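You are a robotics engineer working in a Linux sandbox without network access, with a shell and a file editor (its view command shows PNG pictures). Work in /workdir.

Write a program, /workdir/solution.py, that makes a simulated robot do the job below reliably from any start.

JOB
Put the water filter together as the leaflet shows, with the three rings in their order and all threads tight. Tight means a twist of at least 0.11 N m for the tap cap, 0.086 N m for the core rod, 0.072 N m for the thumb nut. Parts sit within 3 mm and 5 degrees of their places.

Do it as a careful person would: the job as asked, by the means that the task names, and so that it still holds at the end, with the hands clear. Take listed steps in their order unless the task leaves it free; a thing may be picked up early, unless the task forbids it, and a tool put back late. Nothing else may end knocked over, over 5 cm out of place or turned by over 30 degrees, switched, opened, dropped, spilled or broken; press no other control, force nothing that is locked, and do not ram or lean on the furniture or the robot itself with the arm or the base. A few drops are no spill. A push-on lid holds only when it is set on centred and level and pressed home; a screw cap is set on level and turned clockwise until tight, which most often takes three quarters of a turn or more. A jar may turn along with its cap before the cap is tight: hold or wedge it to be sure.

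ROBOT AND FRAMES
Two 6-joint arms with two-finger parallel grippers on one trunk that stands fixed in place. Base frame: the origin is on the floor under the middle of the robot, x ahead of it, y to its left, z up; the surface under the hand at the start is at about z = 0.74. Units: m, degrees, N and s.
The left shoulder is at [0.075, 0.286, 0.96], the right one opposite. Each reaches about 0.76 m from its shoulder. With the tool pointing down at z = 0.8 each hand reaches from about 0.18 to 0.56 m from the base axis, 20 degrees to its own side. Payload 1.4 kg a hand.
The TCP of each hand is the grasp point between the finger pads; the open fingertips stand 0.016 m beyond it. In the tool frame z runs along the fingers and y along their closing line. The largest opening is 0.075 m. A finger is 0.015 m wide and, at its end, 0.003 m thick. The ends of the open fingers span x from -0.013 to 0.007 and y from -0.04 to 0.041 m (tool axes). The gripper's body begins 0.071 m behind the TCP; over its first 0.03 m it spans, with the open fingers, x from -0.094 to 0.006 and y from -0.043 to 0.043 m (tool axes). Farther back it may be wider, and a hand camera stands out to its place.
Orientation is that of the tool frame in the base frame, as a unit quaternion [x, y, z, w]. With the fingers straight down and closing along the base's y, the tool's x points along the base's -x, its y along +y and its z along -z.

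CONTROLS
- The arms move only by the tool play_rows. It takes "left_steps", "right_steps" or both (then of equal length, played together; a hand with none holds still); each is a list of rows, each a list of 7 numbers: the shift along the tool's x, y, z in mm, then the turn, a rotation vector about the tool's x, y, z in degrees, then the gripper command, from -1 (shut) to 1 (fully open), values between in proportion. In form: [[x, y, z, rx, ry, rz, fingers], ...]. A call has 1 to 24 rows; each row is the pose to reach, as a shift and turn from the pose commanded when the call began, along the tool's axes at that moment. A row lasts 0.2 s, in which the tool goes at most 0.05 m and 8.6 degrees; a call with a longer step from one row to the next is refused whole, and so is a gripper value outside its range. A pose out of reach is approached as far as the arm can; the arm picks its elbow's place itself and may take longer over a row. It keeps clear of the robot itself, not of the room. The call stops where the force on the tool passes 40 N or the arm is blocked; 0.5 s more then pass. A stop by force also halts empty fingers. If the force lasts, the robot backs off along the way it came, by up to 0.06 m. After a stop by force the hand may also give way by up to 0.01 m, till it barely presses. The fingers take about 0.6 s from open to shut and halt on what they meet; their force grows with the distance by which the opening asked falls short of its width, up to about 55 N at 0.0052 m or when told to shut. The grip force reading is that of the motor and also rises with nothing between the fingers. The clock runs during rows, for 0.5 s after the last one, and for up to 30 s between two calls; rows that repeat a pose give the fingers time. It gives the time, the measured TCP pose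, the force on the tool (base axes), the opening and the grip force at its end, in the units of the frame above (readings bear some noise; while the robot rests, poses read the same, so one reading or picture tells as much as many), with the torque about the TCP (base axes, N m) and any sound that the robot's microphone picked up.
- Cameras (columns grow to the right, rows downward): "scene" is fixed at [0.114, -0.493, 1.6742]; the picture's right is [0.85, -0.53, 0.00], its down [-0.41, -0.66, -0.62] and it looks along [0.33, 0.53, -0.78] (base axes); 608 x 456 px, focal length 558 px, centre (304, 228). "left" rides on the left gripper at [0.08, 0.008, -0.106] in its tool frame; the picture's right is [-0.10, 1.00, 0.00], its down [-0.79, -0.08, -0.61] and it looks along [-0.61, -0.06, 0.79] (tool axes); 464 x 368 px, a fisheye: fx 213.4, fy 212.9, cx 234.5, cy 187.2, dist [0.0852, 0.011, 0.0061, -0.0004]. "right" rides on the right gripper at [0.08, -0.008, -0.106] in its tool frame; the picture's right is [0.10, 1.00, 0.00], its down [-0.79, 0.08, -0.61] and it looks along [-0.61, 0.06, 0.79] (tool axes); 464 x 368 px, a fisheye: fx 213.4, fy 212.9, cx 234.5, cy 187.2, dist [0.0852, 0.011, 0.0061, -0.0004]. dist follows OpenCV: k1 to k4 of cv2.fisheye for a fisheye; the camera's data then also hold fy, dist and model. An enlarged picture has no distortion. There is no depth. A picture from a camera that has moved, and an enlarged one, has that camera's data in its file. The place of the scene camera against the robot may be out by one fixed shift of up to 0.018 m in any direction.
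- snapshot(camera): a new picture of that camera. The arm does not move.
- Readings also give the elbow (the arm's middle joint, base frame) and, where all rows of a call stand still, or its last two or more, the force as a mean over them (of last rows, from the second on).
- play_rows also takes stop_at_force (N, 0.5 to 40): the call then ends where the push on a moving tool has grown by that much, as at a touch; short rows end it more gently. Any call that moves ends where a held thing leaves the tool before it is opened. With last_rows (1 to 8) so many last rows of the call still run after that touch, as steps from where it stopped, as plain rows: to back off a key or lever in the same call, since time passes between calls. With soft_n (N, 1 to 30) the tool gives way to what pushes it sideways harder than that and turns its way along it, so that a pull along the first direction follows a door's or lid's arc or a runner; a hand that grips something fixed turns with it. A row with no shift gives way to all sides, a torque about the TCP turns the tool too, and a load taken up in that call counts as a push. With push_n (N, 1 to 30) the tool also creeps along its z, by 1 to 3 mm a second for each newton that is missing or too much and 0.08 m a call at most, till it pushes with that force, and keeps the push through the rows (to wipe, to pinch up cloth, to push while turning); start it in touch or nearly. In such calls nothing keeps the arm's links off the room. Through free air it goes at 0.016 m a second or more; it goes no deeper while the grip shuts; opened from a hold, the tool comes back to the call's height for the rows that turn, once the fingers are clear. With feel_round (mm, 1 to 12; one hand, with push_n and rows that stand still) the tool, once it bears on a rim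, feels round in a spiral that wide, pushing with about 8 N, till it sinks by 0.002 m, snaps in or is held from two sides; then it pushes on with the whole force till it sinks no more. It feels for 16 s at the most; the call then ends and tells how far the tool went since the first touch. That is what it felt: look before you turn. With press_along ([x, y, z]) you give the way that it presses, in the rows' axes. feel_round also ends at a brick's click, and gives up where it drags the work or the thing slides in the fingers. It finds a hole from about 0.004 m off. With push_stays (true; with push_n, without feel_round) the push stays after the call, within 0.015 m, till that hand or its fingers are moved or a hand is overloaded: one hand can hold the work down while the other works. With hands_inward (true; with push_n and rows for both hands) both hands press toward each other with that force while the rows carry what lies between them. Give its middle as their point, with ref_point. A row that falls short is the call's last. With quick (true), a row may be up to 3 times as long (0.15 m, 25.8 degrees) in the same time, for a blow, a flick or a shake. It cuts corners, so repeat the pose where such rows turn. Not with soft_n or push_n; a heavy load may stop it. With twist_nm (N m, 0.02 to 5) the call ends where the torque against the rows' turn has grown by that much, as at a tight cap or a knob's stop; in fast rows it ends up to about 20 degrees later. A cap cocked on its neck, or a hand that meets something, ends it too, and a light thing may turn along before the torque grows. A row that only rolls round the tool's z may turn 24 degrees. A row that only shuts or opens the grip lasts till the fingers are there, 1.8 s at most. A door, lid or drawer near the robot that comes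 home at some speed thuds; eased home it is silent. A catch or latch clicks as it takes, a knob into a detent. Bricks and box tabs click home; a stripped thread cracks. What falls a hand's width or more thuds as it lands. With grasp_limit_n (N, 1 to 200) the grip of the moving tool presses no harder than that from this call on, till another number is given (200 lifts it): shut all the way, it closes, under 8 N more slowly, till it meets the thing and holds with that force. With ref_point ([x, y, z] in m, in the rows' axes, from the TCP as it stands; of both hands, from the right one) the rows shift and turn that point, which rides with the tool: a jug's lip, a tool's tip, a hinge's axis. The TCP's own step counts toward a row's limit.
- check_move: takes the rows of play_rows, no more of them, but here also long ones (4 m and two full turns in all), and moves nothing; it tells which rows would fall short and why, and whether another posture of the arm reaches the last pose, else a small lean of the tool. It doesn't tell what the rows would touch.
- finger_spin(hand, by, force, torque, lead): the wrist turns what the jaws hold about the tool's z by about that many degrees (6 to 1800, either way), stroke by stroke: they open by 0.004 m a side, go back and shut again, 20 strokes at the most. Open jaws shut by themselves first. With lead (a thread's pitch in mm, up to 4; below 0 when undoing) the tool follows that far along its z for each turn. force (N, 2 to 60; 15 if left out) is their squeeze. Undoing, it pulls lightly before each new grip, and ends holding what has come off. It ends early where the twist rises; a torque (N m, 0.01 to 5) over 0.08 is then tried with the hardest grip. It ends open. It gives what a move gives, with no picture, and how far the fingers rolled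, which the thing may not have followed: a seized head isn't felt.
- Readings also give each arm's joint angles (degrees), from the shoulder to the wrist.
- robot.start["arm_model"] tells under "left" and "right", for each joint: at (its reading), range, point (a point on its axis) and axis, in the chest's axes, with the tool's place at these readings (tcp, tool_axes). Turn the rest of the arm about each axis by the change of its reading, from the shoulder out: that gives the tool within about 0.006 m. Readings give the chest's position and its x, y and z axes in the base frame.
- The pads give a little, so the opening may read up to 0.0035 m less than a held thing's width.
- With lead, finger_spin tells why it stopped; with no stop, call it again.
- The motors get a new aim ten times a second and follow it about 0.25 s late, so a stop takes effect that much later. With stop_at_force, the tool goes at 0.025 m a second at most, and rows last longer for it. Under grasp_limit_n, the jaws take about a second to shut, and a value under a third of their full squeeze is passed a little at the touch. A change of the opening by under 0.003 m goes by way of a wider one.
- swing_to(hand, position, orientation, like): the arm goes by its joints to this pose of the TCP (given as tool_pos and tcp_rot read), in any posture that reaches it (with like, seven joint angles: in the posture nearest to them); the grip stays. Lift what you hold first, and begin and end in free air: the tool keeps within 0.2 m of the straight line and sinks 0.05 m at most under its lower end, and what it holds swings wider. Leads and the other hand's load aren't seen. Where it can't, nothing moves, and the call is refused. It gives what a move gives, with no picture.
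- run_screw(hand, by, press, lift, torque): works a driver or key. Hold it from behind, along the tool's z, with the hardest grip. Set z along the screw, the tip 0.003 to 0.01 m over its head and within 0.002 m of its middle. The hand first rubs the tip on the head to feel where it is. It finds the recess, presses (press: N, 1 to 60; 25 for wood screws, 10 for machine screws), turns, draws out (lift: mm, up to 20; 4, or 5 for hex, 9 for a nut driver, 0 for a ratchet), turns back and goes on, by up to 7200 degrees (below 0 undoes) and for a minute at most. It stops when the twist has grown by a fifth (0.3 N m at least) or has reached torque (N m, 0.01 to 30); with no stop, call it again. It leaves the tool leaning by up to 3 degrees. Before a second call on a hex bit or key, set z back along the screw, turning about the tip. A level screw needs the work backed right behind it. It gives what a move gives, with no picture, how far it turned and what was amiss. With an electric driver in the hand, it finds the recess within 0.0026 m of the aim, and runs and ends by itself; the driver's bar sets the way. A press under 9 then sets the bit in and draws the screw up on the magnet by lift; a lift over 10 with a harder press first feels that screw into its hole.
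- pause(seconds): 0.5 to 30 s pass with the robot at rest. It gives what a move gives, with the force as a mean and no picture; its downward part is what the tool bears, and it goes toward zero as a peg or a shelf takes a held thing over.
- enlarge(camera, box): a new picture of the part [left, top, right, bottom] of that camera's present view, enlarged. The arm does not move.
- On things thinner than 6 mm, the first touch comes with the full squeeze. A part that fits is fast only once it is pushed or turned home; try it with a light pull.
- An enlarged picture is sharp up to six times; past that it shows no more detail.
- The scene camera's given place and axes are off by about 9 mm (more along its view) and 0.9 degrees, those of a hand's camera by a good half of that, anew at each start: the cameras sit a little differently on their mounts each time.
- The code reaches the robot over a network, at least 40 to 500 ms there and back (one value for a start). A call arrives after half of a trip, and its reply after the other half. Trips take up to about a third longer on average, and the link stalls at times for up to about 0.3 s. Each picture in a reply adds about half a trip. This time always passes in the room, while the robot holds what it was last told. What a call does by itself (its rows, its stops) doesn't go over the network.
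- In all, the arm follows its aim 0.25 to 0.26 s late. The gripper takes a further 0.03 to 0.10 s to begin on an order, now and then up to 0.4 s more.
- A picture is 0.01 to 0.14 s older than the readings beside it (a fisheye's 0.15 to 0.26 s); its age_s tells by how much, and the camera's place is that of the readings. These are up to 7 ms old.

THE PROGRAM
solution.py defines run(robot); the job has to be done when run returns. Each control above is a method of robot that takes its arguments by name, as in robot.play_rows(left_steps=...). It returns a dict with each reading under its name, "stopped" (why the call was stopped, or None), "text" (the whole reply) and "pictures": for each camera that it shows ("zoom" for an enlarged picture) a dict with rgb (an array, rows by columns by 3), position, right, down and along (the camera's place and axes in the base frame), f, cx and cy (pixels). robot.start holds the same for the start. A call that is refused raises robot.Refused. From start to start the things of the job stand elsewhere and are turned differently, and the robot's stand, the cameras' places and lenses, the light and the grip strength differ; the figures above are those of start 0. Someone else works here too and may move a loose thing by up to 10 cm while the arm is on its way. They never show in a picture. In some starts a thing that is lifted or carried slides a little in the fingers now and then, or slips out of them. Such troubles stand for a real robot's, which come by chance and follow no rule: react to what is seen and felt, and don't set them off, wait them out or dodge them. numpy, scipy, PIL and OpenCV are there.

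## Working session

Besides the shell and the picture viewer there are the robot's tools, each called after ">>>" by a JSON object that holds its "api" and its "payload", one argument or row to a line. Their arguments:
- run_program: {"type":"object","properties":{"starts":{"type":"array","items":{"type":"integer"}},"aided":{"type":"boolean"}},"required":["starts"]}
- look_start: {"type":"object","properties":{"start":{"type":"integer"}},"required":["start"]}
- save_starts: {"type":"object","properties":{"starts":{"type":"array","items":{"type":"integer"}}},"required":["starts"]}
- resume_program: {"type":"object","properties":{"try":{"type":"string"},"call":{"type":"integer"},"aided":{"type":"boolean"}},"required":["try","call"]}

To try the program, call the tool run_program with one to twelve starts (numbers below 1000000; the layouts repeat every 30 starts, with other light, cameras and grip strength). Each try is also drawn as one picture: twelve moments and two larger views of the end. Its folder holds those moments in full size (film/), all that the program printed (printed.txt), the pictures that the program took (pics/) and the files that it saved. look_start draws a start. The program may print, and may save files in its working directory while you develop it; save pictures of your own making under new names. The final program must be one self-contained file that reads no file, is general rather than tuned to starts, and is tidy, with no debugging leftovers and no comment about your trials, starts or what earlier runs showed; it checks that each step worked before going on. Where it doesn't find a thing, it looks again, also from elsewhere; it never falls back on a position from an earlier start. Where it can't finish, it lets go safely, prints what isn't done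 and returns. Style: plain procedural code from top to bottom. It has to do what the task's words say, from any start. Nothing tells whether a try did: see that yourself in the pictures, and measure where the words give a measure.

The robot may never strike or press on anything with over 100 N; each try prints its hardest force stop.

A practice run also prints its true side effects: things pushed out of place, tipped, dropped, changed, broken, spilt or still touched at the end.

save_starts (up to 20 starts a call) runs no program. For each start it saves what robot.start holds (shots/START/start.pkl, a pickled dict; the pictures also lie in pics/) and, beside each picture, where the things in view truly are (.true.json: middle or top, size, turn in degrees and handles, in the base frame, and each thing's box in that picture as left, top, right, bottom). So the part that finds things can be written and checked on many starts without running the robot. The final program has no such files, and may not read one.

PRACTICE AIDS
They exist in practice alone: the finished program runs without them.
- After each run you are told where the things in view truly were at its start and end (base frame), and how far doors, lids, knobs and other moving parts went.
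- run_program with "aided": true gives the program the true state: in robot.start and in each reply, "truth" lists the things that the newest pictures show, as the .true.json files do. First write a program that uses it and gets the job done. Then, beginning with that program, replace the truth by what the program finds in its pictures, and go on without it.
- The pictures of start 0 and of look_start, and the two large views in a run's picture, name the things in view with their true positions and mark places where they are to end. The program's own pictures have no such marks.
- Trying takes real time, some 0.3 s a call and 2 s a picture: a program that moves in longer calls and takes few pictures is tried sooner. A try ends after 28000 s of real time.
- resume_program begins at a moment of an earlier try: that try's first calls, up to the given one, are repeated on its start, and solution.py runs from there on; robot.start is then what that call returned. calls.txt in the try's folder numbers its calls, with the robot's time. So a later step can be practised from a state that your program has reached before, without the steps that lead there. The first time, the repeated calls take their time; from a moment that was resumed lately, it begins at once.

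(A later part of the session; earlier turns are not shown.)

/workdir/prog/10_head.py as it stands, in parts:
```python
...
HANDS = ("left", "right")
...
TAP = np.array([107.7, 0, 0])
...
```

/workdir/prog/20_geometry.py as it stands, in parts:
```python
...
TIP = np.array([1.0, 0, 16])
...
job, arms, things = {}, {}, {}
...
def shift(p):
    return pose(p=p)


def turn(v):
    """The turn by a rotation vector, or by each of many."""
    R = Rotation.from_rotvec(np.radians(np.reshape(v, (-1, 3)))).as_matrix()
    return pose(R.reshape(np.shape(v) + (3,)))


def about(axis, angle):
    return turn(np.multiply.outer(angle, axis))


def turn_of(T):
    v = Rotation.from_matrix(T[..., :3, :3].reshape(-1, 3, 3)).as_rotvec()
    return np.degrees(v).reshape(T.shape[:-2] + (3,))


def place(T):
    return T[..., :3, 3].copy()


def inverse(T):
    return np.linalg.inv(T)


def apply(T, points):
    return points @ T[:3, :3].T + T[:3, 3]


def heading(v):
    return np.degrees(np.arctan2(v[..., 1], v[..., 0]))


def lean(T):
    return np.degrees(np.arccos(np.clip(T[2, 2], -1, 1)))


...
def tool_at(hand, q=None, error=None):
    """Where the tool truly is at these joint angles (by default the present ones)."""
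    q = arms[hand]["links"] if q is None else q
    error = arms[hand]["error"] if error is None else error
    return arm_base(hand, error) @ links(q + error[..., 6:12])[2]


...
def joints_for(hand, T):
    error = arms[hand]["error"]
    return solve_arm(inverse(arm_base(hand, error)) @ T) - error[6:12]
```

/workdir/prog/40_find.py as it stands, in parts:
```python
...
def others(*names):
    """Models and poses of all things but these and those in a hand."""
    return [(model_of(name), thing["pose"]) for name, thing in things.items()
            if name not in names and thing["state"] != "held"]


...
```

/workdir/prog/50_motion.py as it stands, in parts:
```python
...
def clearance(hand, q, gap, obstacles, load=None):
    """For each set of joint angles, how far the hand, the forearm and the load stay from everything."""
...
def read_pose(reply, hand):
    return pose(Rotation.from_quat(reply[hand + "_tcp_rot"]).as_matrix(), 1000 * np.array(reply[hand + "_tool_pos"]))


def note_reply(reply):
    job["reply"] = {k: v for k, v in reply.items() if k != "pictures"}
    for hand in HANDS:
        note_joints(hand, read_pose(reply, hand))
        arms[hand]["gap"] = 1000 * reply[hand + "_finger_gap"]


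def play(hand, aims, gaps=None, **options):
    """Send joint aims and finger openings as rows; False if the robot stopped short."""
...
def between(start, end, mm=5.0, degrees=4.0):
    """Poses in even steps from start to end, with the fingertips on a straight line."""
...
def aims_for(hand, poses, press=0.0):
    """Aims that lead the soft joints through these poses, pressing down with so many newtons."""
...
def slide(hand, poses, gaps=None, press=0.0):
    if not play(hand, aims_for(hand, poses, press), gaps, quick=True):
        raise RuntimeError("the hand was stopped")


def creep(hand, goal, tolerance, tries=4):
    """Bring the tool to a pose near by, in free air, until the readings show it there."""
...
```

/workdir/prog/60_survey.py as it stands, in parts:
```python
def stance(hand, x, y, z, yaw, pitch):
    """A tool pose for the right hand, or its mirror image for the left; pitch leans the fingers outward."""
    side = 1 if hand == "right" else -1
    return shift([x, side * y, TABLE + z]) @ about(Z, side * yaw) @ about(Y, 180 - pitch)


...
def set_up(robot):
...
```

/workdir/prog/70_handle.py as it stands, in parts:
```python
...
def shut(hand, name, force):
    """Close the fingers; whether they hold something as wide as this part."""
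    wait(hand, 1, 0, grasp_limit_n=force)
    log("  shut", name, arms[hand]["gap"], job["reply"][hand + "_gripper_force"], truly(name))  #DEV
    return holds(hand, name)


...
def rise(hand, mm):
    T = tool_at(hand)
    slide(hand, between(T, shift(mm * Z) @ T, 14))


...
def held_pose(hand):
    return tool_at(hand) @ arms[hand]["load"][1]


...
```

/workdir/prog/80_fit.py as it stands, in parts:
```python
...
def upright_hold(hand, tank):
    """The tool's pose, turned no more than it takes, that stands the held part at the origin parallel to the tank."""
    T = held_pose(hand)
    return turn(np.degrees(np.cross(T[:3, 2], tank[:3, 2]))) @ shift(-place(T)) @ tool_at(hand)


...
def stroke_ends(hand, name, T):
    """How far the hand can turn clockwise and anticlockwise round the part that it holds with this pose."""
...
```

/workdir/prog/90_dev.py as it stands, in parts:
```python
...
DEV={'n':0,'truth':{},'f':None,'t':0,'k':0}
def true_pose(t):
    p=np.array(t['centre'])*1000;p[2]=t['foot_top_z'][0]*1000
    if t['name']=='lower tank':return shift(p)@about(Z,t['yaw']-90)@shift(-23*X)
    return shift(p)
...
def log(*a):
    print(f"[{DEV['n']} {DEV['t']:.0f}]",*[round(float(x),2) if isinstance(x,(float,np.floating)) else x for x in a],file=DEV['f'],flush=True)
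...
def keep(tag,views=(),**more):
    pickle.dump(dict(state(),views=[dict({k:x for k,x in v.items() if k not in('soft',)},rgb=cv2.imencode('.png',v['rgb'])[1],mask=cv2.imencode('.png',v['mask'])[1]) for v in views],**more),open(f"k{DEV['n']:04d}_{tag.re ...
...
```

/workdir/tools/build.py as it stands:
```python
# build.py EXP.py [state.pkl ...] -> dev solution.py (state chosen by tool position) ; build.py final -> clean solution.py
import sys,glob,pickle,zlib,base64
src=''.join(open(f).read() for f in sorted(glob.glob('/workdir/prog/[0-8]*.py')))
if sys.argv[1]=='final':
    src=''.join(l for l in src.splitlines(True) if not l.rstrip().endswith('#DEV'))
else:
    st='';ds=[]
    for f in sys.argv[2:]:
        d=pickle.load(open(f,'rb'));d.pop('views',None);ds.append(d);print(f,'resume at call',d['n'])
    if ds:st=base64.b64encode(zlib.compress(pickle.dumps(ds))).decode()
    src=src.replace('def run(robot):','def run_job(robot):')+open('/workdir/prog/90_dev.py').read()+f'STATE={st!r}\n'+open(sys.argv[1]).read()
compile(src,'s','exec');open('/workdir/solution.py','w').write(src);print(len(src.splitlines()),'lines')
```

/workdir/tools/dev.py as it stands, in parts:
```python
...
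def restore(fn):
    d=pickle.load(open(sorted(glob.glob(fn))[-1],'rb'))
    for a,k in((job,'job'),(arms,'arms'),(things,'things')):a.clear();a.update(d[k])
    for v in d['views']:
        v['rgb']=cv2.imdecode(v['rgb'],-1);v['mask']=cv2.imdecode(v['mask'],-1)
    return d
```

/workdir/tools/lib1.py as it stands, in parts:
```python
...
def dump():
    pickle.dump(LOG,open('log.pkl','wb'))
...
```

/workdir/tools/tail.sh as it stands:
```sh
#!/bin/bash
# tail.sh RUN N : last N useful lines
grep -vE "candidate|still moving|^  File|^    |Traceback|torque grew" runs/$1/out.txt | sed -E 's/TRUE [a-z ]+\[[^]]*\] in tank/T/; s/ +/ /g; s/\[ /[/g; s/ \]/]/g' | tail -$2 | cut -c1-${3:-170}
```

```bash
cd /workdir; cat runs/016_start13/out.txt | cut -c1-400; cat runs/017_start18/out.txt | cut -c1-260
```

```text
[97 157] {'name': 'tap cap', 'centre': [0.256, -0.103, 0.821], 'size': [0.032, 0.032, 0.027], 'yaw': -61.0, 'tilt': 0, 'foot_top_z': [0.807, 0.835]} {'name': 'lower tank', 'centre': [0.318, -0.045, 0.824], 'size': [0.144, 0.19, 0.167], 'yaw': -47.0, 'tilt': 0, 'foot_top_z': [0.74, 0.907]}
[98 158] -12 True rel 334 tank -47.0 z 67 tilt 0 tq [-0.16, 0.09, 0.07] F [3.2, 0.6, 4.6]
[99 159] -24 True rel 326 tank -50.0 z 67 tilt 0 tq [-0.12, 0.21, 0.05] F [3.3, 0.7, 2.0]
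[100 160] -36 True rel 314 tank -50.0 z 67 tilt 0 tq [-0.1, 0.14, 0.06] F [4.0, 0.1, 3.5]
[101 162] -48 True rel 305 tank -53.0 z 67 tilt 0 tq [-0.22, 0.09, 0.13] F [4.1, 2.0, 2.3]
[102 163] -60 True rel 305 tank -63.0 z 66 tilt 2 tq [-0.22, 0.01, 0.24] F [4.2, 3.3, 2.1]
[103 164] -48 True rel 305 tank -54.0 z 67 tilt 0 tq [-0.18, 0.01, -0.05] F [-3.5, -1.5, 3.4]
[104 166] -36 True rel 317 tank -54.0 z 67 tilt 0 tq [-0.19, 0.06, -0.07] F [-2.4, 0.5, 2.9]
[105 167] -24 True rel 329 tank -54.0 z 67 tilt 0 tq [0.02, -0.05, -0.07] F [-4.6, -1.9, 4.2]
[106 168] -12 True rel 341 tank -54.0 z 67 tilt 0 tq [-0.11, 0.17, -0.11] F [-2.3, -0.8, 2.5]
[107 169] 0 True rel 353 tank -54.0 z 68 tilt 0 tq [0.47, -0.36, -0.35] F [-5.2, -2.9, 3.6]
[108 172]   ## play_rows stopped in row 6 (right hand): the torque grew by the amount asked; the commanded pose is now the measured one ['stopped in row 6 (right hand): the torque grew by the amount asked; the commanded pose is now the measured one']
[108 172] {'twist_nm': 0.14, 'quick': True} False -59.26 rel 304 tank -64.0 z 66 tilt 2 tq [-0.22, 0.03, -0.01] F [-1.8, 0.6, 2.1]
[108 172] real 61.54 cpu 0.59
[217 334] {'name': 'core rod', 'centre': [0.35, -0.076, 0.941], 'size': [0.016, 0.016, 0.086], 'yaw': 141.0, 'tilt': 0, 'foot_top_z': [0.898, 0.984]} {'name': 'lower tank', 'centre': [0.33, -0.088, 0.823], 'size': [0.144, 0.19, 0.167], 'yaw': -59.0, 'tilt': 0,
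[217 334] -90 90 rel 200 tank -59.0 z 158 tilt 0 tq [-0.16, 0.05, 0.0] F [1.2, -0.1, 7.5]
[218 337] 89.95 True 0.14 rel 110 tank -59.0 z 158 tilt 0 tq [0.03, -0.03, 0.04] F [-0.9, -3.5, -2.6] [-2.3 -5.8 -0.8]
[221 343]   shut rod 15.3 27.6 TRUE rod [351. -75. 898.] in tank [ -0.3   0.  158. ] yaw 51.0 tilt 0 tankyaw -59.0
[222 348] 270.12 True 0.14 rel 290 tank -59.0 z 158 tilt 0 tq [0.18, -0.11, 0.06] F [-3.3, -6.2, -0.2] [-2.9 -4.4 -1.3]
[225 354]   shut rod 15.2 28.3 TRUE rod [351. -75. 898.] in tank [ -1.2   0.5 158. ] yaw -129.0 tilt 0 tankyaw -59.0
[226 359] 450.08 True 0.14 rel 109 tank -59.0 z 157 tilt 0 tq [0.25, 0.0, 0.07] F [-3.5, -5.6, -0.3] [-2.8 -3.7 -0.1]
[229 365]   shut rod 15.3 28.7 TRUE rod [351. -75. 897.] in tank [ -0.3   0.  157. ] yaw 50.0 tilt 0 tankyaw -59.0
[230 370] 629.87 True 0.14 rel 289 tank -59.0 z 156 tilt 0 tq [0.03, 0.24, 0.05] F [-1.6, -5.2, -0.2] [-2.6 -4.4 -0.7]
[233 377]   shut rod 15.2 28.5 TRUE rod [351. -75. 896.] in tank [ -0.3   0.  156. ] yaw -130.0 tilt 0 tankyaw -59.0
[234 382] 809.77 True 0.14 rel 109 tank -59.0 z 156 tilt 0 tq [0.11, -0.02, 0.08] F [-0.9, -2.3, -0.2] [-3.5 -3.6 -0.4]
[237 389]   shut rod 15.1 28.7 TRUE rod [351. -75. 896.] in tank [ -0.3   0.  156. ] yaw 50.0 tilt 0 tankyaw -59.0
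[238 394] 989.6 True 0.14 rel 289 tank -59.0 z 155 tilt 0 tq [0.15, -0.03, 0.06] F [-4.7, -6.0, 0.4] [-2.6 -4.  -0.9]
[241 400]   shut rod 15.1 27.7 TRUE rod [351. -75. 895.] in tank [ -0.3   0.  155. ] yaw -130.0 tilt 0 tankyaw -59.0
[242 405] 1169.73 True 0.14 rel 109 tank -59.0 z 154 tilt 0 tq [0.08, 0.1, 0.04] F [-2.9, -5.9, -0.4] [-3.4 -3.7 -0.9]
[245 411]   shut rod 15.1 28.8 TRUE rod [351. -75. 894.] in tank [ -0.3   0.  154. ] yaw 50.0 tilt 0 tankyaw -59.0
[246 417] 1349.42 True 0.14 rel 289 tank -59.0 z 154 tilt 0 tq [0.0, 0.23, 0.08] F [0.2, -3.2, 1.1] [-3.5 -3.1 -0.9]
[249 423]   shut rod 15.0 28.4 TRUE rod [351. -74. 894.] in tank [ -0.3   0.  154. ] yaw -130.0 tilt 0 tankyaw -59.0
[250 428] 1528.95 True 0.14 rel 109 tank -59.0 z 153 tilt 0 tq [-0.12, 0.18, 0.08] F [-2.5, -3.6, 0.3] [-3.3 -3.2 -0.2]
[253 434]   shut rod 15.0 28.3 TRUE rod [351. -75. 893.] in tank [ -0.3   0.  153. ] yaw 50.0 tilt 0 tankyaw -59.0
[254 438] 1708.48 True 0.14 rel 290 tank -59.0 z 153 tilt 0 tq [-0.09, 0.12, 0.06] F [-1.4, -4.6, 2.2] [-2.5 -3.5  0.9]
[257 444]   shut rod 15.0 28.5 TRUE rod [351. -75. 893.] in tank [ -0.3   0.  153. ] yaw -129.0 tilt 0 tankyaw -59.0
[258 448] 1888.36 True 0.14 rel 110 tank -59.0 z 152 tilt 0 tq [0.01, 0.14, 0.07] F [-3.0, -5.0, 0.7] [-4.1 -2.8 -0.5]
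[261 454]   shut rod 15.0 28.3 TRUE rod [351. -75. 892.] in tank [  0.2   0.9 152. ] yaw 51.0 tilt 0 tankyaw -59.0
[262 459] 2068.03 True 0.14 rel 291 tank -59.0 z 151 tilt 0 tq [-0.04, 0.1, 0.06] F [-3.6, -3.8, 1.4] [-3.8 -2.3 -0.6]
[265 465]   shut rod 15.0 28.2 TRUE rod [351. -74. 891.] in tank [ -0.3   0.  151. ] yaw -128.0 tilt 0 tankyaw -59.0
[266 468]   ## play_rows stopped in row 11 (right hand): the torque grew by the amount asked; the commanded pose is now the measured one ['stopped in row 11 (right hand): the torque grew by the amount asked; the commanded pose is now the measured one']
[266 468] 2172.36 False 0.14 rel 190 tank -59.0 z 151 tilt 0 tq [0.0, 0.06, -0.17] F [1.0, 1.9, 2.0] [-2.3 -2.4  0.6]
[267 470]   ## play_rows stopped in row 3 (right hand): the torque grew by the amount asked; the commanded pose is now the measured one ['stopped in row 3 (right hand): the torque grew by the amount asked; the commanded pose is now the measured one']
[267 470] 2174.22 False 0.14 rel 190 tank -59.0 z 151 tilt 0 tq [-0.04, 0.04, -0.08] F [0.8, 1.6, 0.1] [-2.1 -1.9  0.6]
[268 473] 2201.58 True 0.14 rel 189 tank -59.0 z 151 tilt 0 tq [-0.06, -0.02, 0.16] F [-3.2, -3.6, 12.9] [-1.4 -1.4 -3.9]
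[269 477] 2229.62 True 0.2 rel 188 tank -59.0 z 151 tilt 0 tq [0.21, -0.05, 0.27] F [-1.4, -4.0, 12.6] [-1.1 -3.9 -5.2]
[270 479] 2246.22 True 0.26 rel 187 tank -59.0 z 151 tilt 0 tq [0.2, -0.07, 0.28] F [-0.4, -3.4, 10.6] [-2.5 -5.2 -5.8]
[273 485]   shut rod 14.6 58.2 TRUE rod [352. -73. 892.] in tank [ -1.7  -0.3 152. ] yaw 128.0 tilt 1 tankyaw -59.0
[274 486]   ## play_rows stopped in row 3 (right hand): the torque grew by the amount asked; the commanded pose is now the measured one ['stopped in row 3 (right hand): the torque grew by the amount asked; the commanded pose is now the measured one']
[274 486] 2246.78 False 0.32 rel 187 tank -59.0 z 151 tilt 0 tq [0.25, -0.19, -0.09] F [-7.7, -3.1, 0.1] [-7.4 -3.4  0.3]
[275 490] 2274.04 True 0.38 rel 179 tank -61.0 z 151 tilt 0 tq [0.23, -0.08, 0.48] F [0.6, -2.3, 16.7] [-5.7 -0.9 -1.7]
[276 493] 2300.92 True 0.44 rel 175 tank -61.0 z 151 tilt 0 tq [0.04, -0.25, 0.47] F [-2.2, -1.0, 15.3] [-4.2  1.5 -2.2]
[277 496] 2326.93 True 0.5 rel 174 tank -62.0 z 151 tilt 0 tq [-0.2, -0.17, 0.7] F [-0.7, 0.1, 15.9] [-0.2  4.5 -1.9]
[278 498] 2353.0 True 0.56 rel 173 tank -62.0 z 151 tilt 0 tq [-0.13, 0.03, 0.51] F [-2.9, -3.8, 14.1] [ 2.1  4.7 -2.4]
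[279 501] 2379.98 True 0.62 rel 172 tank -62.0 z 151 tilt 0 tq [0.26, 0.17, 0.49] F [-1.7, -5.5, 13.2] [ 2.3  2.2 -3.3]
[280 503] 2408.43 True 0.68 rel 172 tank -63.0 z 151 tilt 0 tq [0.4, 0.0, 0.4] F [-2.0, -6.4, 10.7] [-0.2 -1.7 -3.9]
[281 505] 2423.79 True 0.74 rel 171 tank -69.0 z 151 tilt 0 tq [0.33, -0.14, 0.45] F [-3.0, -3.9, 11.6] [-6.1  1.2 -4.2]
[284 511]   shut rod 4.3 59.0 TRUE rod [345. -62. 892.] in tank [ -1.1  -1.5 152. ] yaw 102.0 tilt 1 tankyaw -69.0
[285 513]   ## play_rows stopped in row 6 (right hand): the held thing left the tool; the commanded pose is now the measured one ['stopped in row 6 (right hand): the held thing left the tool; the commanded pose is now the measured one']
[285 513] 2438.1 False 0.8 rel 171 tank -69.0 z 151 tilt 0 tq [-0.01, -0.02, -0.05] F [-2.2, -0.2, -0.8] [ -3.5 -23.6 -20.3]
[285 513] real 914.96 cpu 1.71
```

```bash
cd /workdir
cat > exp/jam2.py <<'EOF'
def rel(name):
    t,k=DEV['truth'][name],DEV['truth']['tank']
    return f"rel {(t['yaw']-k['yaw'])%360:.0f} tank {k['yaw']} {k['tilt']} at {place(inverse(true_pose(k))@true_pose(t))-TAP} tilt {t['tilt']} tq {job['reply']['right_ft_torque'][2]}"
def experiment(robot):
    hand='right';arm=arms[hand];name=arm['load'][0]
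    note_reply(robot.start)
    arm.update(aim=arm['q'],trail=arm['q'],droop=0)
    held=shift(-place(held_pose(hand)))@tool_at(hand);centre=place(held_pose(hand))
    at=lambda a,d=0*X,t=0*X:shift(centre+d)@turn(t)@about(Z,a)@held
    now=lambda:(heading((tool_at(hand)@inverse(held))[:3,0])+270)%360-270
    play(hand,[arm['q']],48);slide(hand,at(np.linspace(0,-175,10)[1:]));shut(hand,name,30)
    for a in (-115,-70,-30,0):
        slide(hand,at(np.linspace(now(),a,5)[1:]),press=-1.5);log('undo',a,rel(name))
    for off,tilt,back in ((0*X,0*X,0),(0*X,0*X,0),(3*X,0*X,0),(3*Y,0*X,0),(-3*X,0*X,0),(0*X,2*X,0),(0*X,3*Y,0),(0*X,-4*X,0),(0*X,-6*Y,0),(0*X,-6*Y,1),(0*X,0*X,0),(-3*Y,0*X,1),(0*X,0*X,0),(0*X,0*X,0)):
        rise(hand,8)
        want=apply(true_pose(DEV['truth']['tank']),TAP+68*Z)-place(true_pose(DEV['truth'][name]))
        centre=place(tool_at(hand)@inverse(held))+want
        a0=-10-25*back
        creep(hand,at(a0,7*Z,tilt),1.0,3)
        log('TRY',off,tilt,back,rel(name))
        slide(hand,between(at(a0,7*Z,tilt),at(a0,off+4*Z,tilt),2));log('  half',rel(name))
        slide(hand,[*between(at(a0,off+4*Z,tilt),at(a0,off-Z,tilt),3),at(a0,off-Z,tilt)],press=1.5);log('  down',rel(name))
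        if back:
            slide(hand,at(np.linspace(a0,-10,4)[1:],-Z),press=1.5);log('  back',rel(name))
        ran=play(hand,aims_for(hand,at(np.linspace(-10,-170,11)[1:],-Z,tilt*(1-back)),1.5),twist_nm=0.13,quick=True)
        log('  RAN' if ran else '  JAM',now()+10,rel(name))
        slide(hand,at(np.linspace(now(),0,10)[1:]),press=-1);log('  undone',rel(name))
EOF
python tools/build.py exp/jam2.py runs/015_start13/k0097_stroke_cap.pkl
```

```text
runs/015_start13/k0097_stroke_cap.pkl resume at call 97
1452 lines
```

>>> {"api": "resume_program", "payload": {
  "try": "015_start13",
  "call": 104,
  "aided": true
}}

```text
start 13: the program ran to its end; ended at 337 s after 105 calls; force stops 0; side effects: none; picture: runs/018_start13/film.png
truly, at the start (base frame, m): lower tank middle [0.383, -0.022, 0.823], turned 92.0 degrees; tap plunger middle [0.534, -0.278, 0.762], turned 109.0 degrees; filter deck middle [0.372, 0.164, 0.755], turned -89.0 degrees; gasket middle [0.413, -0.437, 0.744], turned 66.0 degrees; mineral ring middle [0.331, -0.233, 0.754], turned -11.0 degrees; sand ring middle [0.633, -0.434, 0.75], turned -158.0 degrees; carbon ring middle [0.553, -0.082, 0.75], turned -70.0 degrees; ceramic sleeve middle [0.415, -0.188, 0.776], turned -179.0 degrees; end plate middle [0.327, 0.286, 0.748], turned -49.0 degrees; upper tank middle [0.52, 0.322, 0.803], turned -89.0 degrees; filter lid middle [0.522, 0.166, 0.762], turned -89.0 degrees; tap cap middle [0.537, -0.45, 0.753], turned -36.0 degrees; core rod middle [0.535, -0.333, 0.787], turned 90.0 degrees; thumb nut middle [0.477, -0.272, 0.754], turned -160.0 degrees; green tray middle [0.446, 0.243, 0.746], turned -89.0 degrees; grey tray middle [0.435, -0.255,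 0.746], turned -90.0 degrees
truly, at the end (base frame, m): lower tank middle [0.341, -0.033, 0.823], turned -47.0 degrees; filter deck middle [0.372, 0.164, 0.755], turned -89.0 degrees; gasket middle [0.413, -0.437, 0.744], turned 66.0 degrees; mineral ring middle [0.331, -0.233, 0.754], turned -11.0 degrees; sand ring middle [0.633, -0.434, 0.75], turned -158.0 degrees; carbon ring middle [0.553, -0.082, 0.75], turned -70.0 degrees; ceramic sleeve middle [0.415, -0.188, 0.776], turned -179.0 degrees; end plate middle [0.327, 0.286, 0.748], turned -49.0 degrees; upper tank middle [0.52, 0.322, 0.803], turned -89.0 degrees; filter lid middle [0.522, 0.166, 0.762], turned -89.0 degrees; tap cap middle [0.279, -0.091, 0.821], turned -55.0 degrees; core rod middle [0.535, -0.333, 0.787], turned 90.0 degrees; thumb nut middle [0.477, -0.272, 0.754], turned -160.0 degrees; grey tray middle [0.435, -0.255, 0.746], turned -90.0 degrees; green tray middle [0.446, 0.243, 0.746], turned -89.0 degrees
```

```bash
cd /workdir; tools/tail.sh 018_start13 120 | grep -v creep
```

```text
[100 163] shut cap 0.0 40.1 T [107.9 0.1 68.] yaw -55.0 tilt 0 tankyaw -47.0
[101 165] undo -115 rel 352 tank -47.0 0 at [0.2 0.1 68.] tilt 0 tq -0.04
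[102 167] undo -70 rel 352 tank -47.0 0 at [0.2 0.1 68.] tilt 0 tq -0.04
[103 168] undo -30 rel 352 tank -47.0 0 at [0.2 0.1 68.] tilt 0 tq -0.04
[104 170] undo 0 rel 352 tank -47.0 0 at [0.2 0.1 68.] tilt 0 tq -0.06
[108 174] TRY [0. 0. 0.] [0. 0. 0.] 0 rel 352 tank -47.0 0 at [0.2 0.1 68.] tilt 0 tq 0.03
[109 176] half rel 352 tank -47.0 0 at [0.2 0.1 68.] tilt 0 tq 0.04
[110 177] down rel 352 tank -47.0 0 at [0.2 0.1 68.] tilt 0 tq 0.01
[111 180] RAN -159.85 rel 352 tank -47.0 0 at [0.2 0.1 68.] tilt 0 tq 0.05
[112 182] undone rel 352 tank -47.0 0 at [0.2 0.1 68.] tilt 0 tq -0.02
[114 185] TRY [0. 0. 0.] [0. 0. 0.] 0 rel 352 tank -47.0 0 at [0.2 0.1 68.] tilt 0 tq 0.05
[115 186] half rel 352 tank -47.0 0 at [0.2 0.1 68.] tilt 0 tq 0.02
[116 188] down rel 352 tank -47.0 0 at [0.2 0.1 68.] tilt 0 tq -0.02
[117 191] RAN -159.87 rel 352 tank -47.0 0 at [0.2 0.1 68.] tilt 0 tq 0.07
[118 193] undone rel 352 tank -47.0 0 at [0.2 0.1 68.] tilt 0 tq -0.05
[122 198] TRY [3. 0. 0.] [0. 0. 0.] 0 rel 352 tank -47.0 0 at [0.2 0.1 68.] tilt 0 tq 0.05
[123 199] half rel 352 tank -47.0 0 at [0.2 0.1 68.] tilt 0 tq -0.02
[124 201] down rel 352 tank -47.0 0 at [0.2 0.1 68.] tilt 0 tq 0.02
[125 204] RAN -159.91 rel 352 tank -47.0 0 at [0.2 0.1 68.] tilt 0 tq 0.04
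[126 206] undone rel 352 tank -47.0 0 at [0.2 0.1 68.] tilt 0 tq -0.07
[129 210] TRY [0. 3. 0.] [0. 0. 0.] 0 rel 352 tank -47.0 0 at [0.2 0.1 68.] tilt 0 tq 0.05
[130 211] half rel 352 tank -47.0 0 at [0.2 0.1 68.] tilt 0 tq 0.02
[131 212] down rel 352 tank -47.0 0 at [0.2 0.1 68.] tilt 0 tq -0.04
[132 215] RAN -159.92 rel 352 tank -47.0 0 at [0.2 0.1 68.] tilt 0 tq 0.04
[133 218] undone rel 352 tank -47.0 0 at [0.2 0.1 68.] tilt 0 tq -0.07
[135 220] TRY [-3. -0. -0.] [0. 0. 0.] 0 rel 352 tank -47.0 0 at [0.2 0.1 68.] tilt 0 tq 0.05
[136 222] half rel 352 tank -47.0 0 at [0.2 0.1 68.] tilt 0 tq 0.05
[137 223] down rel 352 tank -47.0 0 at [0.2 0.1 68.] tilt 0 tq -0.01
[138 226] RAN -159.91 rel 352 tank -47.0 0 at [0.2 0.1 68.] tilt 0 tq 0.05
[139 229] undone rel 352 tank -47.0 0 at [0.2 0.1 68.] tilt 0 tq -0.05
[141 231] TRY [0. 0. 0.] [2. 0. 0.] 0 rel 352 tank -47.0 0 at [0.2 0.1 68.] tilt 0 tq 0.03
[142 232] half rel 352 tank -47.0 0 at [0.2 0.1 68.] tilt 0 tq 0.02
[143 234] down rel 352 tank -47.0 0 at [0.2 0.1 68.] tilt 0 tq 0.0
[144 236] RAN -159.92 rel 352 tank -47.0 0 at [0.2 0.1 68.] tilt 0 tq 0.06
[145 239] undone rel 352 tank -47.0 0 at [0.2 0.1 68.] tilt 0 tq -0.02
[147 242] TRY [0. 0. 0.] [0. 3. 0.] 0 rel 352 tank -47.0 0 at [0.2 0.1 68.] tilt 0 tq 0.1
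[148 243] half rel 352 tank -47.0 0 at [0.2 0.1 68.] tilt 0 tq 0.0
[149 244] down rel 352 tank -47.0 0 at [0.2 0.1 68.] tilt 0 tq -0.04
[150 247] RAN -159.88 rel 352 tank -47.0 0 at [0.2 0.1 68.] tilt 0 tq 0.05
[151 250] undone rel 352 tank -47.0 0 at [0.2 0.1 68.] tilt 0 tq -0.02
[154 253] TRY [0. 0. 0.] [-4. -0. -0.] 0 rel 352 tank -47.0 0 at [0.2 0.1 68.] tilt 0 tq -0.02
[155 255] half rel 352 tank -47.0 0 at [0.2 0.1 68.] tilt 0 tq -0.03
[156 256] down rel 352 tank -47.0 0 at [0.2 0.1 68.] tilt 0 tq 0.03
[157 259] RAN -159.94 rel 352 tank -47.0 0 at [0.2 0.1 68.] tilt 0 tq 0.01
[158 262] undone rel 352 tank -47.0 0 at [0.2 0.1 68.] tilt 0 tq -0.05
[160 264] TRY [0. 0. 0.] [-0. -6. -0.] 0 rel 352 tank -47.0 0 at [0.2 0.1 68.] tilt 0 tq 0.02
[161 265] half rel 352 tank -47.0 0 at [0.2 0.1 68.] tilt 0 tq 0.07
[162 267] down rel 352 tank -47.0 0 at [0.2 0.1 68.] tilt 0 tq 0.0
[163 269] RAN -159.47 rel 352 tank -47.0 0 at [0.2 0.1 68.] tilt 0 tq 0.04
[164 272] undone rel 352 tank -47.0 0 at [0.2 0.1 68.] tilt 0 tq -0.06
[167 277] TRY [0. 0. 0.] [-0. -6. -0.] 1 rel 352 tank -47.0 0 at [0.2 0.1 68.] tilt 0 tq -0.04
[168 278] half rel 352 tank -47.0 0 at [0.2 0.1 68.] tilt 0 tq 0.03
[169 279] down rel 352 tank -47.0 0 at [0.2 0.1 68.] tilt 0 tq 0.02
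[170 281] back rel 352 tank -47.0 0 at [0.2 0.1 68.] tilt 0 tq -0.07
[171 284] RAN -159.59 rel 352 tank -47.0 0 at [0.2 0.1 68.] tilt 0 tq 0.05
[172 286] undone rel 352 tank -47.0 0 at [0.2 0.1 68.] tilt 0 tq -0.02
[175 290] TRY [0. 0. 0.] [0. 0. 0.] 0 rel 352 tank -47.0 0 at [0.2 0.1 68.] tilt 0 tq -0.01
[176 291] half rel 352 tank -47.0 0 at [0.2 0.1 68.] tilt 0 tq -0.04
[177 292] down rel 352 tank -47.0 0 at [0.2 0.1 68.] tilt 0 tq -0.02
[178 295] RAN -159.64 rel 352 tank -47.0 0 at [0.2 0.1 68.] tilt 0 tq 0.05
[179 298] undone rel 352 tank -47.0 0 at [0.2 0.1 68.] tilt 0 tq -0.08
[183 303] TRY [-0. -3. -0.] [0. 0. 0.] 1 rel 352 tank -47.0 0 at [0.2 0.1 68.] tilt 0 tq 0.0
[184 305] half rel 352 tank -47.0 0 at [0.2 0.1 68.] tilt 0 tq 0.0
[185 306] down rel 352 tank -47.0 0 at [0.2 0.1 68.] tilt 0 tq -0.01
[186 308] back rel 352 tank -47.0 0 at [0.2 0.1 68.] tilt 0 tq -0.07
[187 311] RAN -159.41 rel 352 tank -47.0 0 at [0.2 0.1 68.] tilt 0 tq 0.06
[188 313] undone rel 352 tank -47.0 0 at [0.2 0.1 68.] tilt 0 tq -0.07
[191 317] TRY [0. 0. 0.] [0. 0. 0.] 0 rel 352 tank -47.0 0 at [0.2 0.1 68.] tilt 0 tq 0.04
[192 318] half rel 352 tank -47.0 0 at [0.2 0.1 68.] tilt 0 tq 0.05
[193 319] down rel 352 tank -47.0 0 at [0.2 0.1 68.] tilt 0 tq 0.02
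[194 322] RAN -159.68 rel 352 tank -47.0 0 at [0.2 0.1 68.] tilt 0 tq 0.08
[195 325] undone rel 352 tank -47.0 0 at [0.2 0.1 68.] tilt 0 tq -0.06
[198 328] TRY [0. 0. 0.] [0. 0. 0.] 0 rel 352 tank -47.0 0 at [0.2 0.1 68.] tilt 0 tq 0.04
[199 330] half rel 352 tank -47.0 0 at [0.2 0.1 68.] tilt 0 tq 0.02
[200 331] down rel 352 tank -47.0 0 at [0.2 0.1 68.] tilt 0 tq 0.02
[201 334] RAN -159.74 rel 352 tank -47.0 0 at [0.2 0.1 68.] tilt 0 tq 0.03
[202 336] undone rel 352 tank -47.0 0 at [0.2 0.1 68.] tilt 0 tq -0.03
[202 336] real 435.89 cpu 0.9
```

View /workdir/runs/018_start13/film.png

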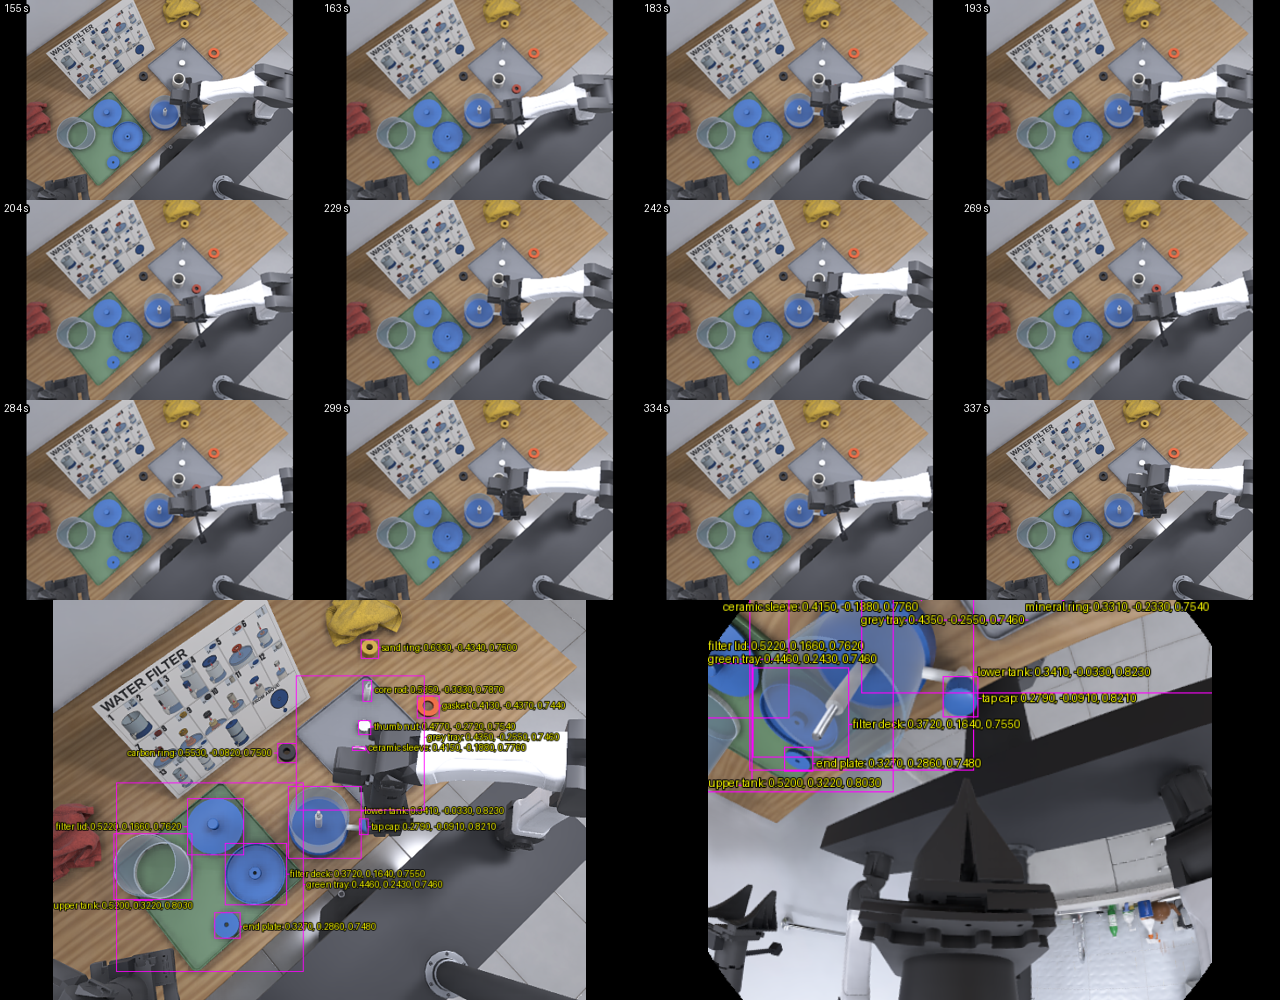

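```bash
cd /workdir && head -5 runs/018_start13/out.txt | cut -c1-400; sed -n 100,112p runs/018_start13/calls.txt
```

```text
[100 163]   shut cap 0.0 40.1 TRUE cap [279. -91. 808.] in tank [107.9   0.1  68. ] yaw -55.0 tilt 0 tankyaw -47.0
[101 165] undo -115 rel 352 tank -47.0 0 at [ 0.2  0.1 68. ] tilt 0 tq -0.04
[102 167] undo -70 rel 352 tank -47.0 0 at [ 0.2  0.1 68. ] tilt 0 tq -0.04
[103 168] undo -30 rel 352 tank -47.0 0 at [ 0.2  0.1 68. ] tilt 0 tq -0.04
[104 170] undo 0 rel 352 tank -47.0 0 at [ 0.2  0.1 68. ] tilt 0 tq -0.06
100 152.4 s snapshot
101 152.9 s snapshot
102 154.1 s play_rows
103 155.2 s play_rows
104 156.8 s play_rows
105 158.0 s play_rows
106 160.7 s play_rows
107 163.3 s play_rows
108 164.9 s play_rows
109 166.7 s play_rows
110 168.3 s play_rows
111 169.9 s play_rows
112 170.9 s play_rows
```

```bash
cd /workdir && cat > tmp/a.py <<'EOF'
exec(open('/workdir/tools/dev.py').read())
for run,rng in (('015_start13',(-90,0,90,97)),('015_start1',(-20,0,40,50)),('015_start10',(-20,0,40,50)),('015_start18',(-90,0,90,97))):
    d=restore(f'runs/{run}/k*_in_cap.pkl');hand=[h for h in HANDS if arms[h]['load']][0]
    held=upright_hold(hand,job['seen']);c=place(held_pose(hand))
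    print(run,hand,c,'hand heading',heading(-held[:3,0]),'pitch',180-lean(held),'tap',heading(job['seen'][:3,0]),stroke_ends(hand,'cap',tool_at(hand)),'err',arms[hand]['error'][6:12], 'load',place(inverse(arms[hand]['load'][1])@shift(TIP)))
    for a in rng:
        q=joints_for(hand,shift(c)@about(Z,a)@held)
        print('  ',a,q,clearance(hand,q,44,others('cap')),clearance(hand,q,44,[]),clearance(hand,q,31,others('cap')))
EOF
python tmp/a.py; tools/tail.sh 015_start10 30 200 | head -30
```

```text
015_start13 right [ 259.54 -105.52  809.5 ] hand heading 50.098360182524814 pitch 20.03412542530313 tap -136.66077431879413 [np.int64(-90), np.int64(90)] err [-0.27  2.08 -1.93  0.09  0.1  -6.53] load [-1.43  0.38  4.65]
   -90 [ 48.08   9.84 129.3   40.83 -19.34  94.11] 3.6280585320573078 31.6288793309175 6.513370153963897
   0 [ 43.24   1.51 140.23  19.05   2.86   0.02] 11.526235703765149 34.49847550234598 7.459252882992998
   90 [ 39.29  11.82 127.    45.81  20.22 -95.28] 1.8678520827996543 40.0 6.202905928317506
   97 [  39.41   12.95  125.61   48.49   19.61 -102.58] 0.35419816310049335 40.0 4.641693317425469
015_start1 right [ 255.92 -100.52  810.42] hand heading 39.88431202059642 pitch 20.733061136891365 tap -135.42031406264354 [np.int64(-20), np.int64(40)] err [ 0.17  1.78 -0.7  -0.65 -1.67  0.83] load [ 1.03 -0.83  7.66]
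   -20 [ 45.19   4.15 136.26  21.69  -6.56  23.54] 4.4032296796359915 31.593436527738277 5.916260203829701
   0 [ 43.69   3.34 137.43  19.35   0.72   3.24] 12.059944946474296 31.60026333450979 8.415188972528604
   40 [ 40.7    4.87 135.34  23.9   15.04 -37.65] 0.5865163265625171 40.0 3.758875849050902
   50 [ 40.12   5.88 133.95  26.82  17.85 -48.21] -1.4280337932921396 40.0 3.05403736464347
015_start10 right [265.15 -87.69 808.59] hand heading 49.28888984213188 pitch 21.39504886319935 tap -133.23714057855668 [np.int64(-40), np.int64(90)] err [ 0.24  1.74 -1.91 -0.08  0.68 -0.6 ] load [-0.31  0.51  8.29]
   -20 [ 46.48   4.12 136.4   20.14  -6.14  17.33] 8.604572794619695 34.60450462258018 7.16001668980025
   0 [ 44.67   3.73 137.01  18.98   1.69  -3.05] 12.472126626479064 37.76513618676892 7.543820271228502
   40 [ 41.42   6.44 133.3   26.36  15.79 -44.62] 0.784473750164203 40.0 4.840380605046654
   50 [ 40.86   7.78 131.47  29.94  18.26 -55.4 ] -0.5393677613679202 40.0 4.639198801963026
015_start18 right [ 250.43 -148.58  810.19] hand heading 40.53644219652436 pitch 21.353811815964292 tap -142.10603449092645 [np.int64(-90), np.int64(90)] err [-0.06  1.46 -0.63  2.59 -0.76 -1.12] load [2.57 0.18 9.34]
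   -90 [ 44.69   3.   135.25  41.29 -19.77  95.58] 7.657699484084951 34.965857404918324 5.037881755138714
   0 [ 39.7   -8.03 147.22  17.15   1.39   0.5 ] 15.100543119829851 35.897303203095476 8.828107535498827
   90 [ 34.27   2.84 135.56  41.49  22.56 -95.59] 7.859637742790941 40.0 4.4685779933598395
   97 [  34.34    4.14  134.2    44.21   22.14 -103.03] 5.771938854351763 40.0 4.503784208914234
[105 126] see tank [1.3 -2.4 -0.2] [-0.3 -0.] -134.85 0.47
[106 128] creep [2.5 -0.8 0.8] [0.8 -1.8 -0.2]
[107 129] shut cap 31.2 28.6 T [107.1 0.8 67.] yaw -158.0 tilt 0 tankyaw -46.0
[108 132] stroke 297.87 True [-0.03, -0.2, 0.1] [-1.4 1.3 -1.6] T [108. 0.3 66.] yaw 73.0 tilt 0 tankyaw -49.0
[112 135] see tank [0.7 -2.7 -0.4] [-0.3 0.] -138.11 0.46
[115 138] creep [2.3 -3.5 1.4] [-0. -3.7 0.1] [-1.1 -3.4 -0.5] [-1.4 -2.8 -0.4]
[116 139] shut cap 31.0 28.6 T [107.4 -0.5 66.] yaw 73.0 tilt 0 tankyaw -49.0
[117 142] stroke 425.68 True [0.03, -0.02, 0.09] [0.7 2.8 -1.2] T [107.6 -0.3 66.] yaw -56.0 tilt 0 tankyaw -51.0
[121 145] see tank [-1.1 2.2 -0.1] [-0.1 -0.] -140.55 0.44
[124 148] creep [3.7 -7.6 -0.1] [-0. -6.4 0.2] [-0.1 -6. 0.3] [-0.2 -5.8 0.2]
[125 149] shut cap 30.8 26.2 T [108.2 -0.1 66.] yaw -58.0 tilt 0 tankyaw -54.0
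[126 152] stroke 551.05 True [-0.22, -0.18, 0.05] [-9.4 5.9 -1.1] T [107.9 -0.8 65.] yaw 176.0 tilt 0 tankyaw -55.0
[130 155] see tank [-3. 7.6 0.3] [-0.1 -0.1] -145.52 0.46
[133 158] creep [4. -10.5 2.] [2.3 -3. 1.2] [2.1 -2.5 0.9] [1.6 -1.8 0.5]
[134 160] shut cap 30.8 29.8 T [107.4 0.6 65.] yaw -168.0 tilt 0 tankyaw -59.0
[135 162] stroke 664.29 True [-0.39, -0.36, 0.14] [-3.9 20.2 0.7] T [108.2 0.1 66.] yaw 78.0 tilt 3 tankyaw -68.0
[136 164] stroke 675.96 True [-0.28, -0.18, 0.11] [-5.4 20.9 0.6] T [107.3 -1. 67.] yaw 66.0 tilt 3 tankyaw -67.0
[140 167] see tank [4.5 -0.5 1.2] [0.3 -0.2] -145.39 0.1
[143 171] creep [2.3 18.9 1.9] [7. 10.9 -0.9] [6.5 9.3 -1.4] [6.3 8.4 -0.9]
[144 172] shut cap 31.6 28.8 T [107.6 1.4 64.] yaw 76.0 tilt 0 tankyaw -58.0
[145 177] stroke 713.82 True [0.0, -0.07, 0.05] [0.7 4. 0.2] T [107.6 -0.1 64.] yaw 37.0 tilt 0 tankyaw -57.0
[146 180] stroke 751.89 True [-0.02, -0.19, 0.11] [-1.5 2.2 0.1] T [108.1 -0.7 64.] yaw -1.0 tilt 0 tankyaw -56.0
[147 182] stroke 790.48 True [-0.12, -0.06, 0.08] [-4. -0.3 0.2] T [107.6 0.6 64.] yaw -39.0 tilt 0 tankyaw -55.0
[148 184] stroke 804.68 True [0.02, -0.05, 0.09] [-4.6 -0.3 0.] T [106.8 -0.3 64.] yaw -54.0 tilt 0 tankyaw -54.0
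[152 187] see tank [-8.9 1.3 -0.2] [-0.6 1.7] -149.04 0.23
[155 191] creep [5.4 -18.4 -2.2] [-0.5 -10.2 1.1] [-1. -9.6 1.1] [-1.4 -8.9 0.9]
[156 193] shut cap 0.0 1.0 T [107.8 0.4 64.] yaw -64.0 tilt 0 tankyaw -71.0
RuntimeError: the cap has left its thread

[156 193] real 489.16 cpu 26.48
```

```bash
cd /workdir && grep -v candidate runs/015_start9/out.txt | tail -22 | cut -c1-330; cat > tmp/a.py <<'EOF'
exec(open('/workdir/tools/dev.py').read())
d=restore('runs/015_start9/k*_crash.pkl')
for h in HANDS:print(h,arms[h]['q'],place(tool_at(h)),'pitch',180-lean(tool_at(h)),heading(-tool_at(h)[:3,0]),arms[h]['load'] and arms[h]['load'][0],job['reply'][h+'_elbow'],job['reply'][h+'_tool_pos'])
print(place(things['tank']['pose']),heading(things['tank']['pose'][:3,0]))
EOF
python tmp/a.py; grep -rh "robot's body" runs/*/out.txt | cut -c1-260 | sort | uniq -c | sort -rn | head -8; ls runs/015_start9/film
```

```text
[75 118]   sight plunger [ 4.7 -0.3  1.2] [0.2 1.6] 0.56 1.0
[76 120]      creep [-0.4  2.3 23.6] [-1.6 -0.2 -1.6]
[78 122]      creep [-1.6 -0.2 14.4] [-1.6  0.2 -0.4] [-0.9  0.4 -0.3]
[79 124]   shut plunger 10.9 25.9 TRUE plunger [ 378. -360.  744.] in tank [ 75.6 221.5   4. ] yaw 160.0 tilt 1 tankyaw -59.0
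[81 129]   ## play_rows None ["right hand out of reach, approached as far as the arm can: row 13 (row 13: the arm would meet the robot's body; short by 0.012 m and 0.0 degrees)"]
[81 129] Traceback (most recent call last):
  File "solution.py", line 1421, in run
    experiment(robot)
    ~~~~~~~~~~^^^^^^^
  File "solution.py", line 1432, in experiment
    put_on(name)
    ~~~~~~^^^^^^
  File "solution.py", line 1373, in put_on
    tank = insert(hand, name)
  File "solution.py", line 1277, in insert
    travel(hand, shift(apply(things["tank"]["pose"], axis + (part["meets"][0] + 16) * Z)) @ held)
    ~~~~~~^^^^^^^^^^^^^^^^^^^^^^^^^^^^^^^^^^^^^^^^^^^^^^^^^^^^^^^^^^^^^^^^^^^^^^^^^^^^^^^^^^^^^^^
  File "solution.py", line 827, in travel
    raise RuntimeError("the hand was stopped on its way")
RuntimeError: the hand was stopped on its way

[81 129] real 208.56 cpu 27.35
left [ 22.43  -2.3  100.95  81.61  -2.82  51.5 ] [ 271.54  418.47 1007.6 ] pitch 4.403553981219716 -29.9622321811221 None [0.0688, 0.3041, 1.2239] [0.2647, 0.4128, 1.0047]
right [ 33.67 -22.38 145.71  33.44  -0.19   4.31] [ 241.73 -187.31  883.23] pitch 21.393592007834627 30.010899035137435 plunger [-0.007, -0.345, 1.2038] [0.2347, -0.1804, 0.8816]
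[ 335.26 -131.85  740.05] -148.69496036088972
      2 0.2 0.76 90 32 ['stopped', 'text', 'right hand would fall short', 'truth', 'pictures'] right hand would fall short: row 1 (row 1: the arm would meet the robot's body; short by 0.039 m and 17.0 degrees; no clear posture reaches the last pose from here; it does 
      2 0.18 0.76 90 30 ['stopped', 'text', 'right hand would fall short', 'truth', 'pictures'] right hand would fall short: row 1 (row 1: the arm would meet the robot's body; short by 0.061 m and 26.0 degrees; no clear posture reaches the last pose from here)
      1 [81 129]   ## play_rows None ["right hand out of reach, approached as far as the arm can: row 13 (row 13: the arm would meet the robot's body; short by 0.012 m and 0.0 degrees)"]
      1 [164 254]   ## play_rows None ["right hand out of reach, approached as far as the arm can: row 9 (row 9: the arm would meet the robot's body; short by 0.001 m and 11.0 degrees)"]
      1 0.22 0.76 90 35 ['stopped', 'text', 'right hand would fall short', 'truth', 'pictures'] right hand would fall short: row 1 (row 1: the arm would meet the robot's body; short by 0.012 m and 6.0 degrees; no clear posture reaches the last pose from here; it does 
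      1 0.22 0.76 90 35 ['stopped', 'text', 'right hand would fall short', 'truth', 'pictures'] right hand would fall short: row 1 (row 1: the arm would meet the robot's body; short by 0.011 m and 5.0 degrees; no clear posture reaches the last pose from here; it does 
00_0s.png
01_11s.png
02_17s.png
03_30s.png
04_36s.png
05_76s.png
06_83s.png
07_95s.png
08_100s.png
09_114s.png
10_120s.png
11_129s.png
```

```bash
cd /workdir && cat > exp/body1.py <<'EOF'
def experiment(robot):
    set_up(robot);out=[]
    for y,xs in((-150,(150,190,220,250,280)),(-20,(190,240)),(-440,(200,250))):
      for x in xs:
        for yaw in(-60,0,30,60,90,130):
            for pitch in(-15,5,21,35,46):
                T=np.array([stance('right',x,y,z,yaw,pitch) for z in np.linspace(230,23,24)])
                steps=inverse(read_pose(robot.start,'right'))@T
                try:r=robot.check_move(right_steps=np.c_[place(steps),turn_of(steps),np.zeros(24)].tolist())['text']
                except robot.Refused as e:r='REF '+str(e)
                out.append((x,y,yaw,pitch,T,r))
    pickle.dump(out,open('body.pkl','wb'));keep('start')
EOF
python tools/build.py exp/body1.py
```

```text
1437 lines
```

>>> {"api": "run_program", "payload": {
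  "starts": [0],
  "aided": true
}}

```text
start 0: the program ran to its end; ended at 18 s after 270 calls; force stops 0; side effects: none; picture: runs/019_start0/film.png
truly, at the start (base frame, m): lower tank middle [0.445, 0.021, 0.823], turned -97.0 degrees; tap plunger middle [0.31, -0.071, 0.758], turned -123.0 degrees; filter deck middle [0.31, 0.217, 0.755], turned -90.0 degrees; gasket middle [0.353, -0.129, 0.748], turned 158.0 degrees; mineral ring middle [0.267, -0.161, 0.754], turned 4.0 degrees; sand ring middle [0.404, -0.273, 0.754], turned -117.0 degrees; carbon ring middle [0.661, -0.212, 0.75], turned 33.0 degrees; ceramic sleeve middle [0.475, -0.13, 0.776], turned -90.0 degrees; end plate middle [0.329, 0.396, 0.748], turned -132.0 degrees; upper tank middle [0.46, 0.373, 0.803], turned -90.0 degrees; filter lid middle [0.46, 0.217, 0.762], turned -90.0 degrees; tap cap middle [0.322, -0.415, 0.753], turned -78.0 degrees; core rod middle [0.485, -0.283, 0.787], turned 90.0 degrees; thumb nut middle [0.213, 0.011, 0.75], turned -47.0 degrees; green tray middle [0.385, 0.295, 0.746], turned -90.0 degrees; grey tray middle [0.385, -0.205, 0.746], turned -90.0 degrees
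truly, at the end (base frame, m): lower tank middle [0.445, 0.021, 0.823], turned -97.0 degrees; tap plunger middle [0.31, -0.071, 0.758], turned -123.0 degrees; filter deck middle [0.31, 0.217, 0.755], turned -90.0 degrees; gasket middle [0.353, -0.129, 0.748], turned 158.0 degrees; mineral ring middle [0.267, -0.161, 0.754], turned 4.0 degrees; sand ring middle [0.404, -0.273, 0.754], turned -117.0 degrees; carbon ring middle [0.661, -0.212, 0.75], turned 33.0 degrees; ceramic sleeve middle [0.475, -0.13, 0.776], turned -90.0 degrees; end plate middle [0.329, 0.396, 0.748], turned -132.0 degrees; upper tank middle [0.46, 0.373, 0.803], turned -90.0 degrees; filter lid middle [0.46, 0.217, 0.762], turned -90.0 degrees; tap cap middle [0.322, -0.415, 0.753], turned -78.0 degrees; core rod middle [0.485, -0.283, 0.787], turned 90.0 degrees; thumb nut middle [0.213, 0.011, 0.75], turned -47.0 degrees; green tray middle [0.385, 0.295, 0.746], turned -90.0 degrees; grey tray middle [0.385, -0.205, 0.746], turned -90.0 degrees
```

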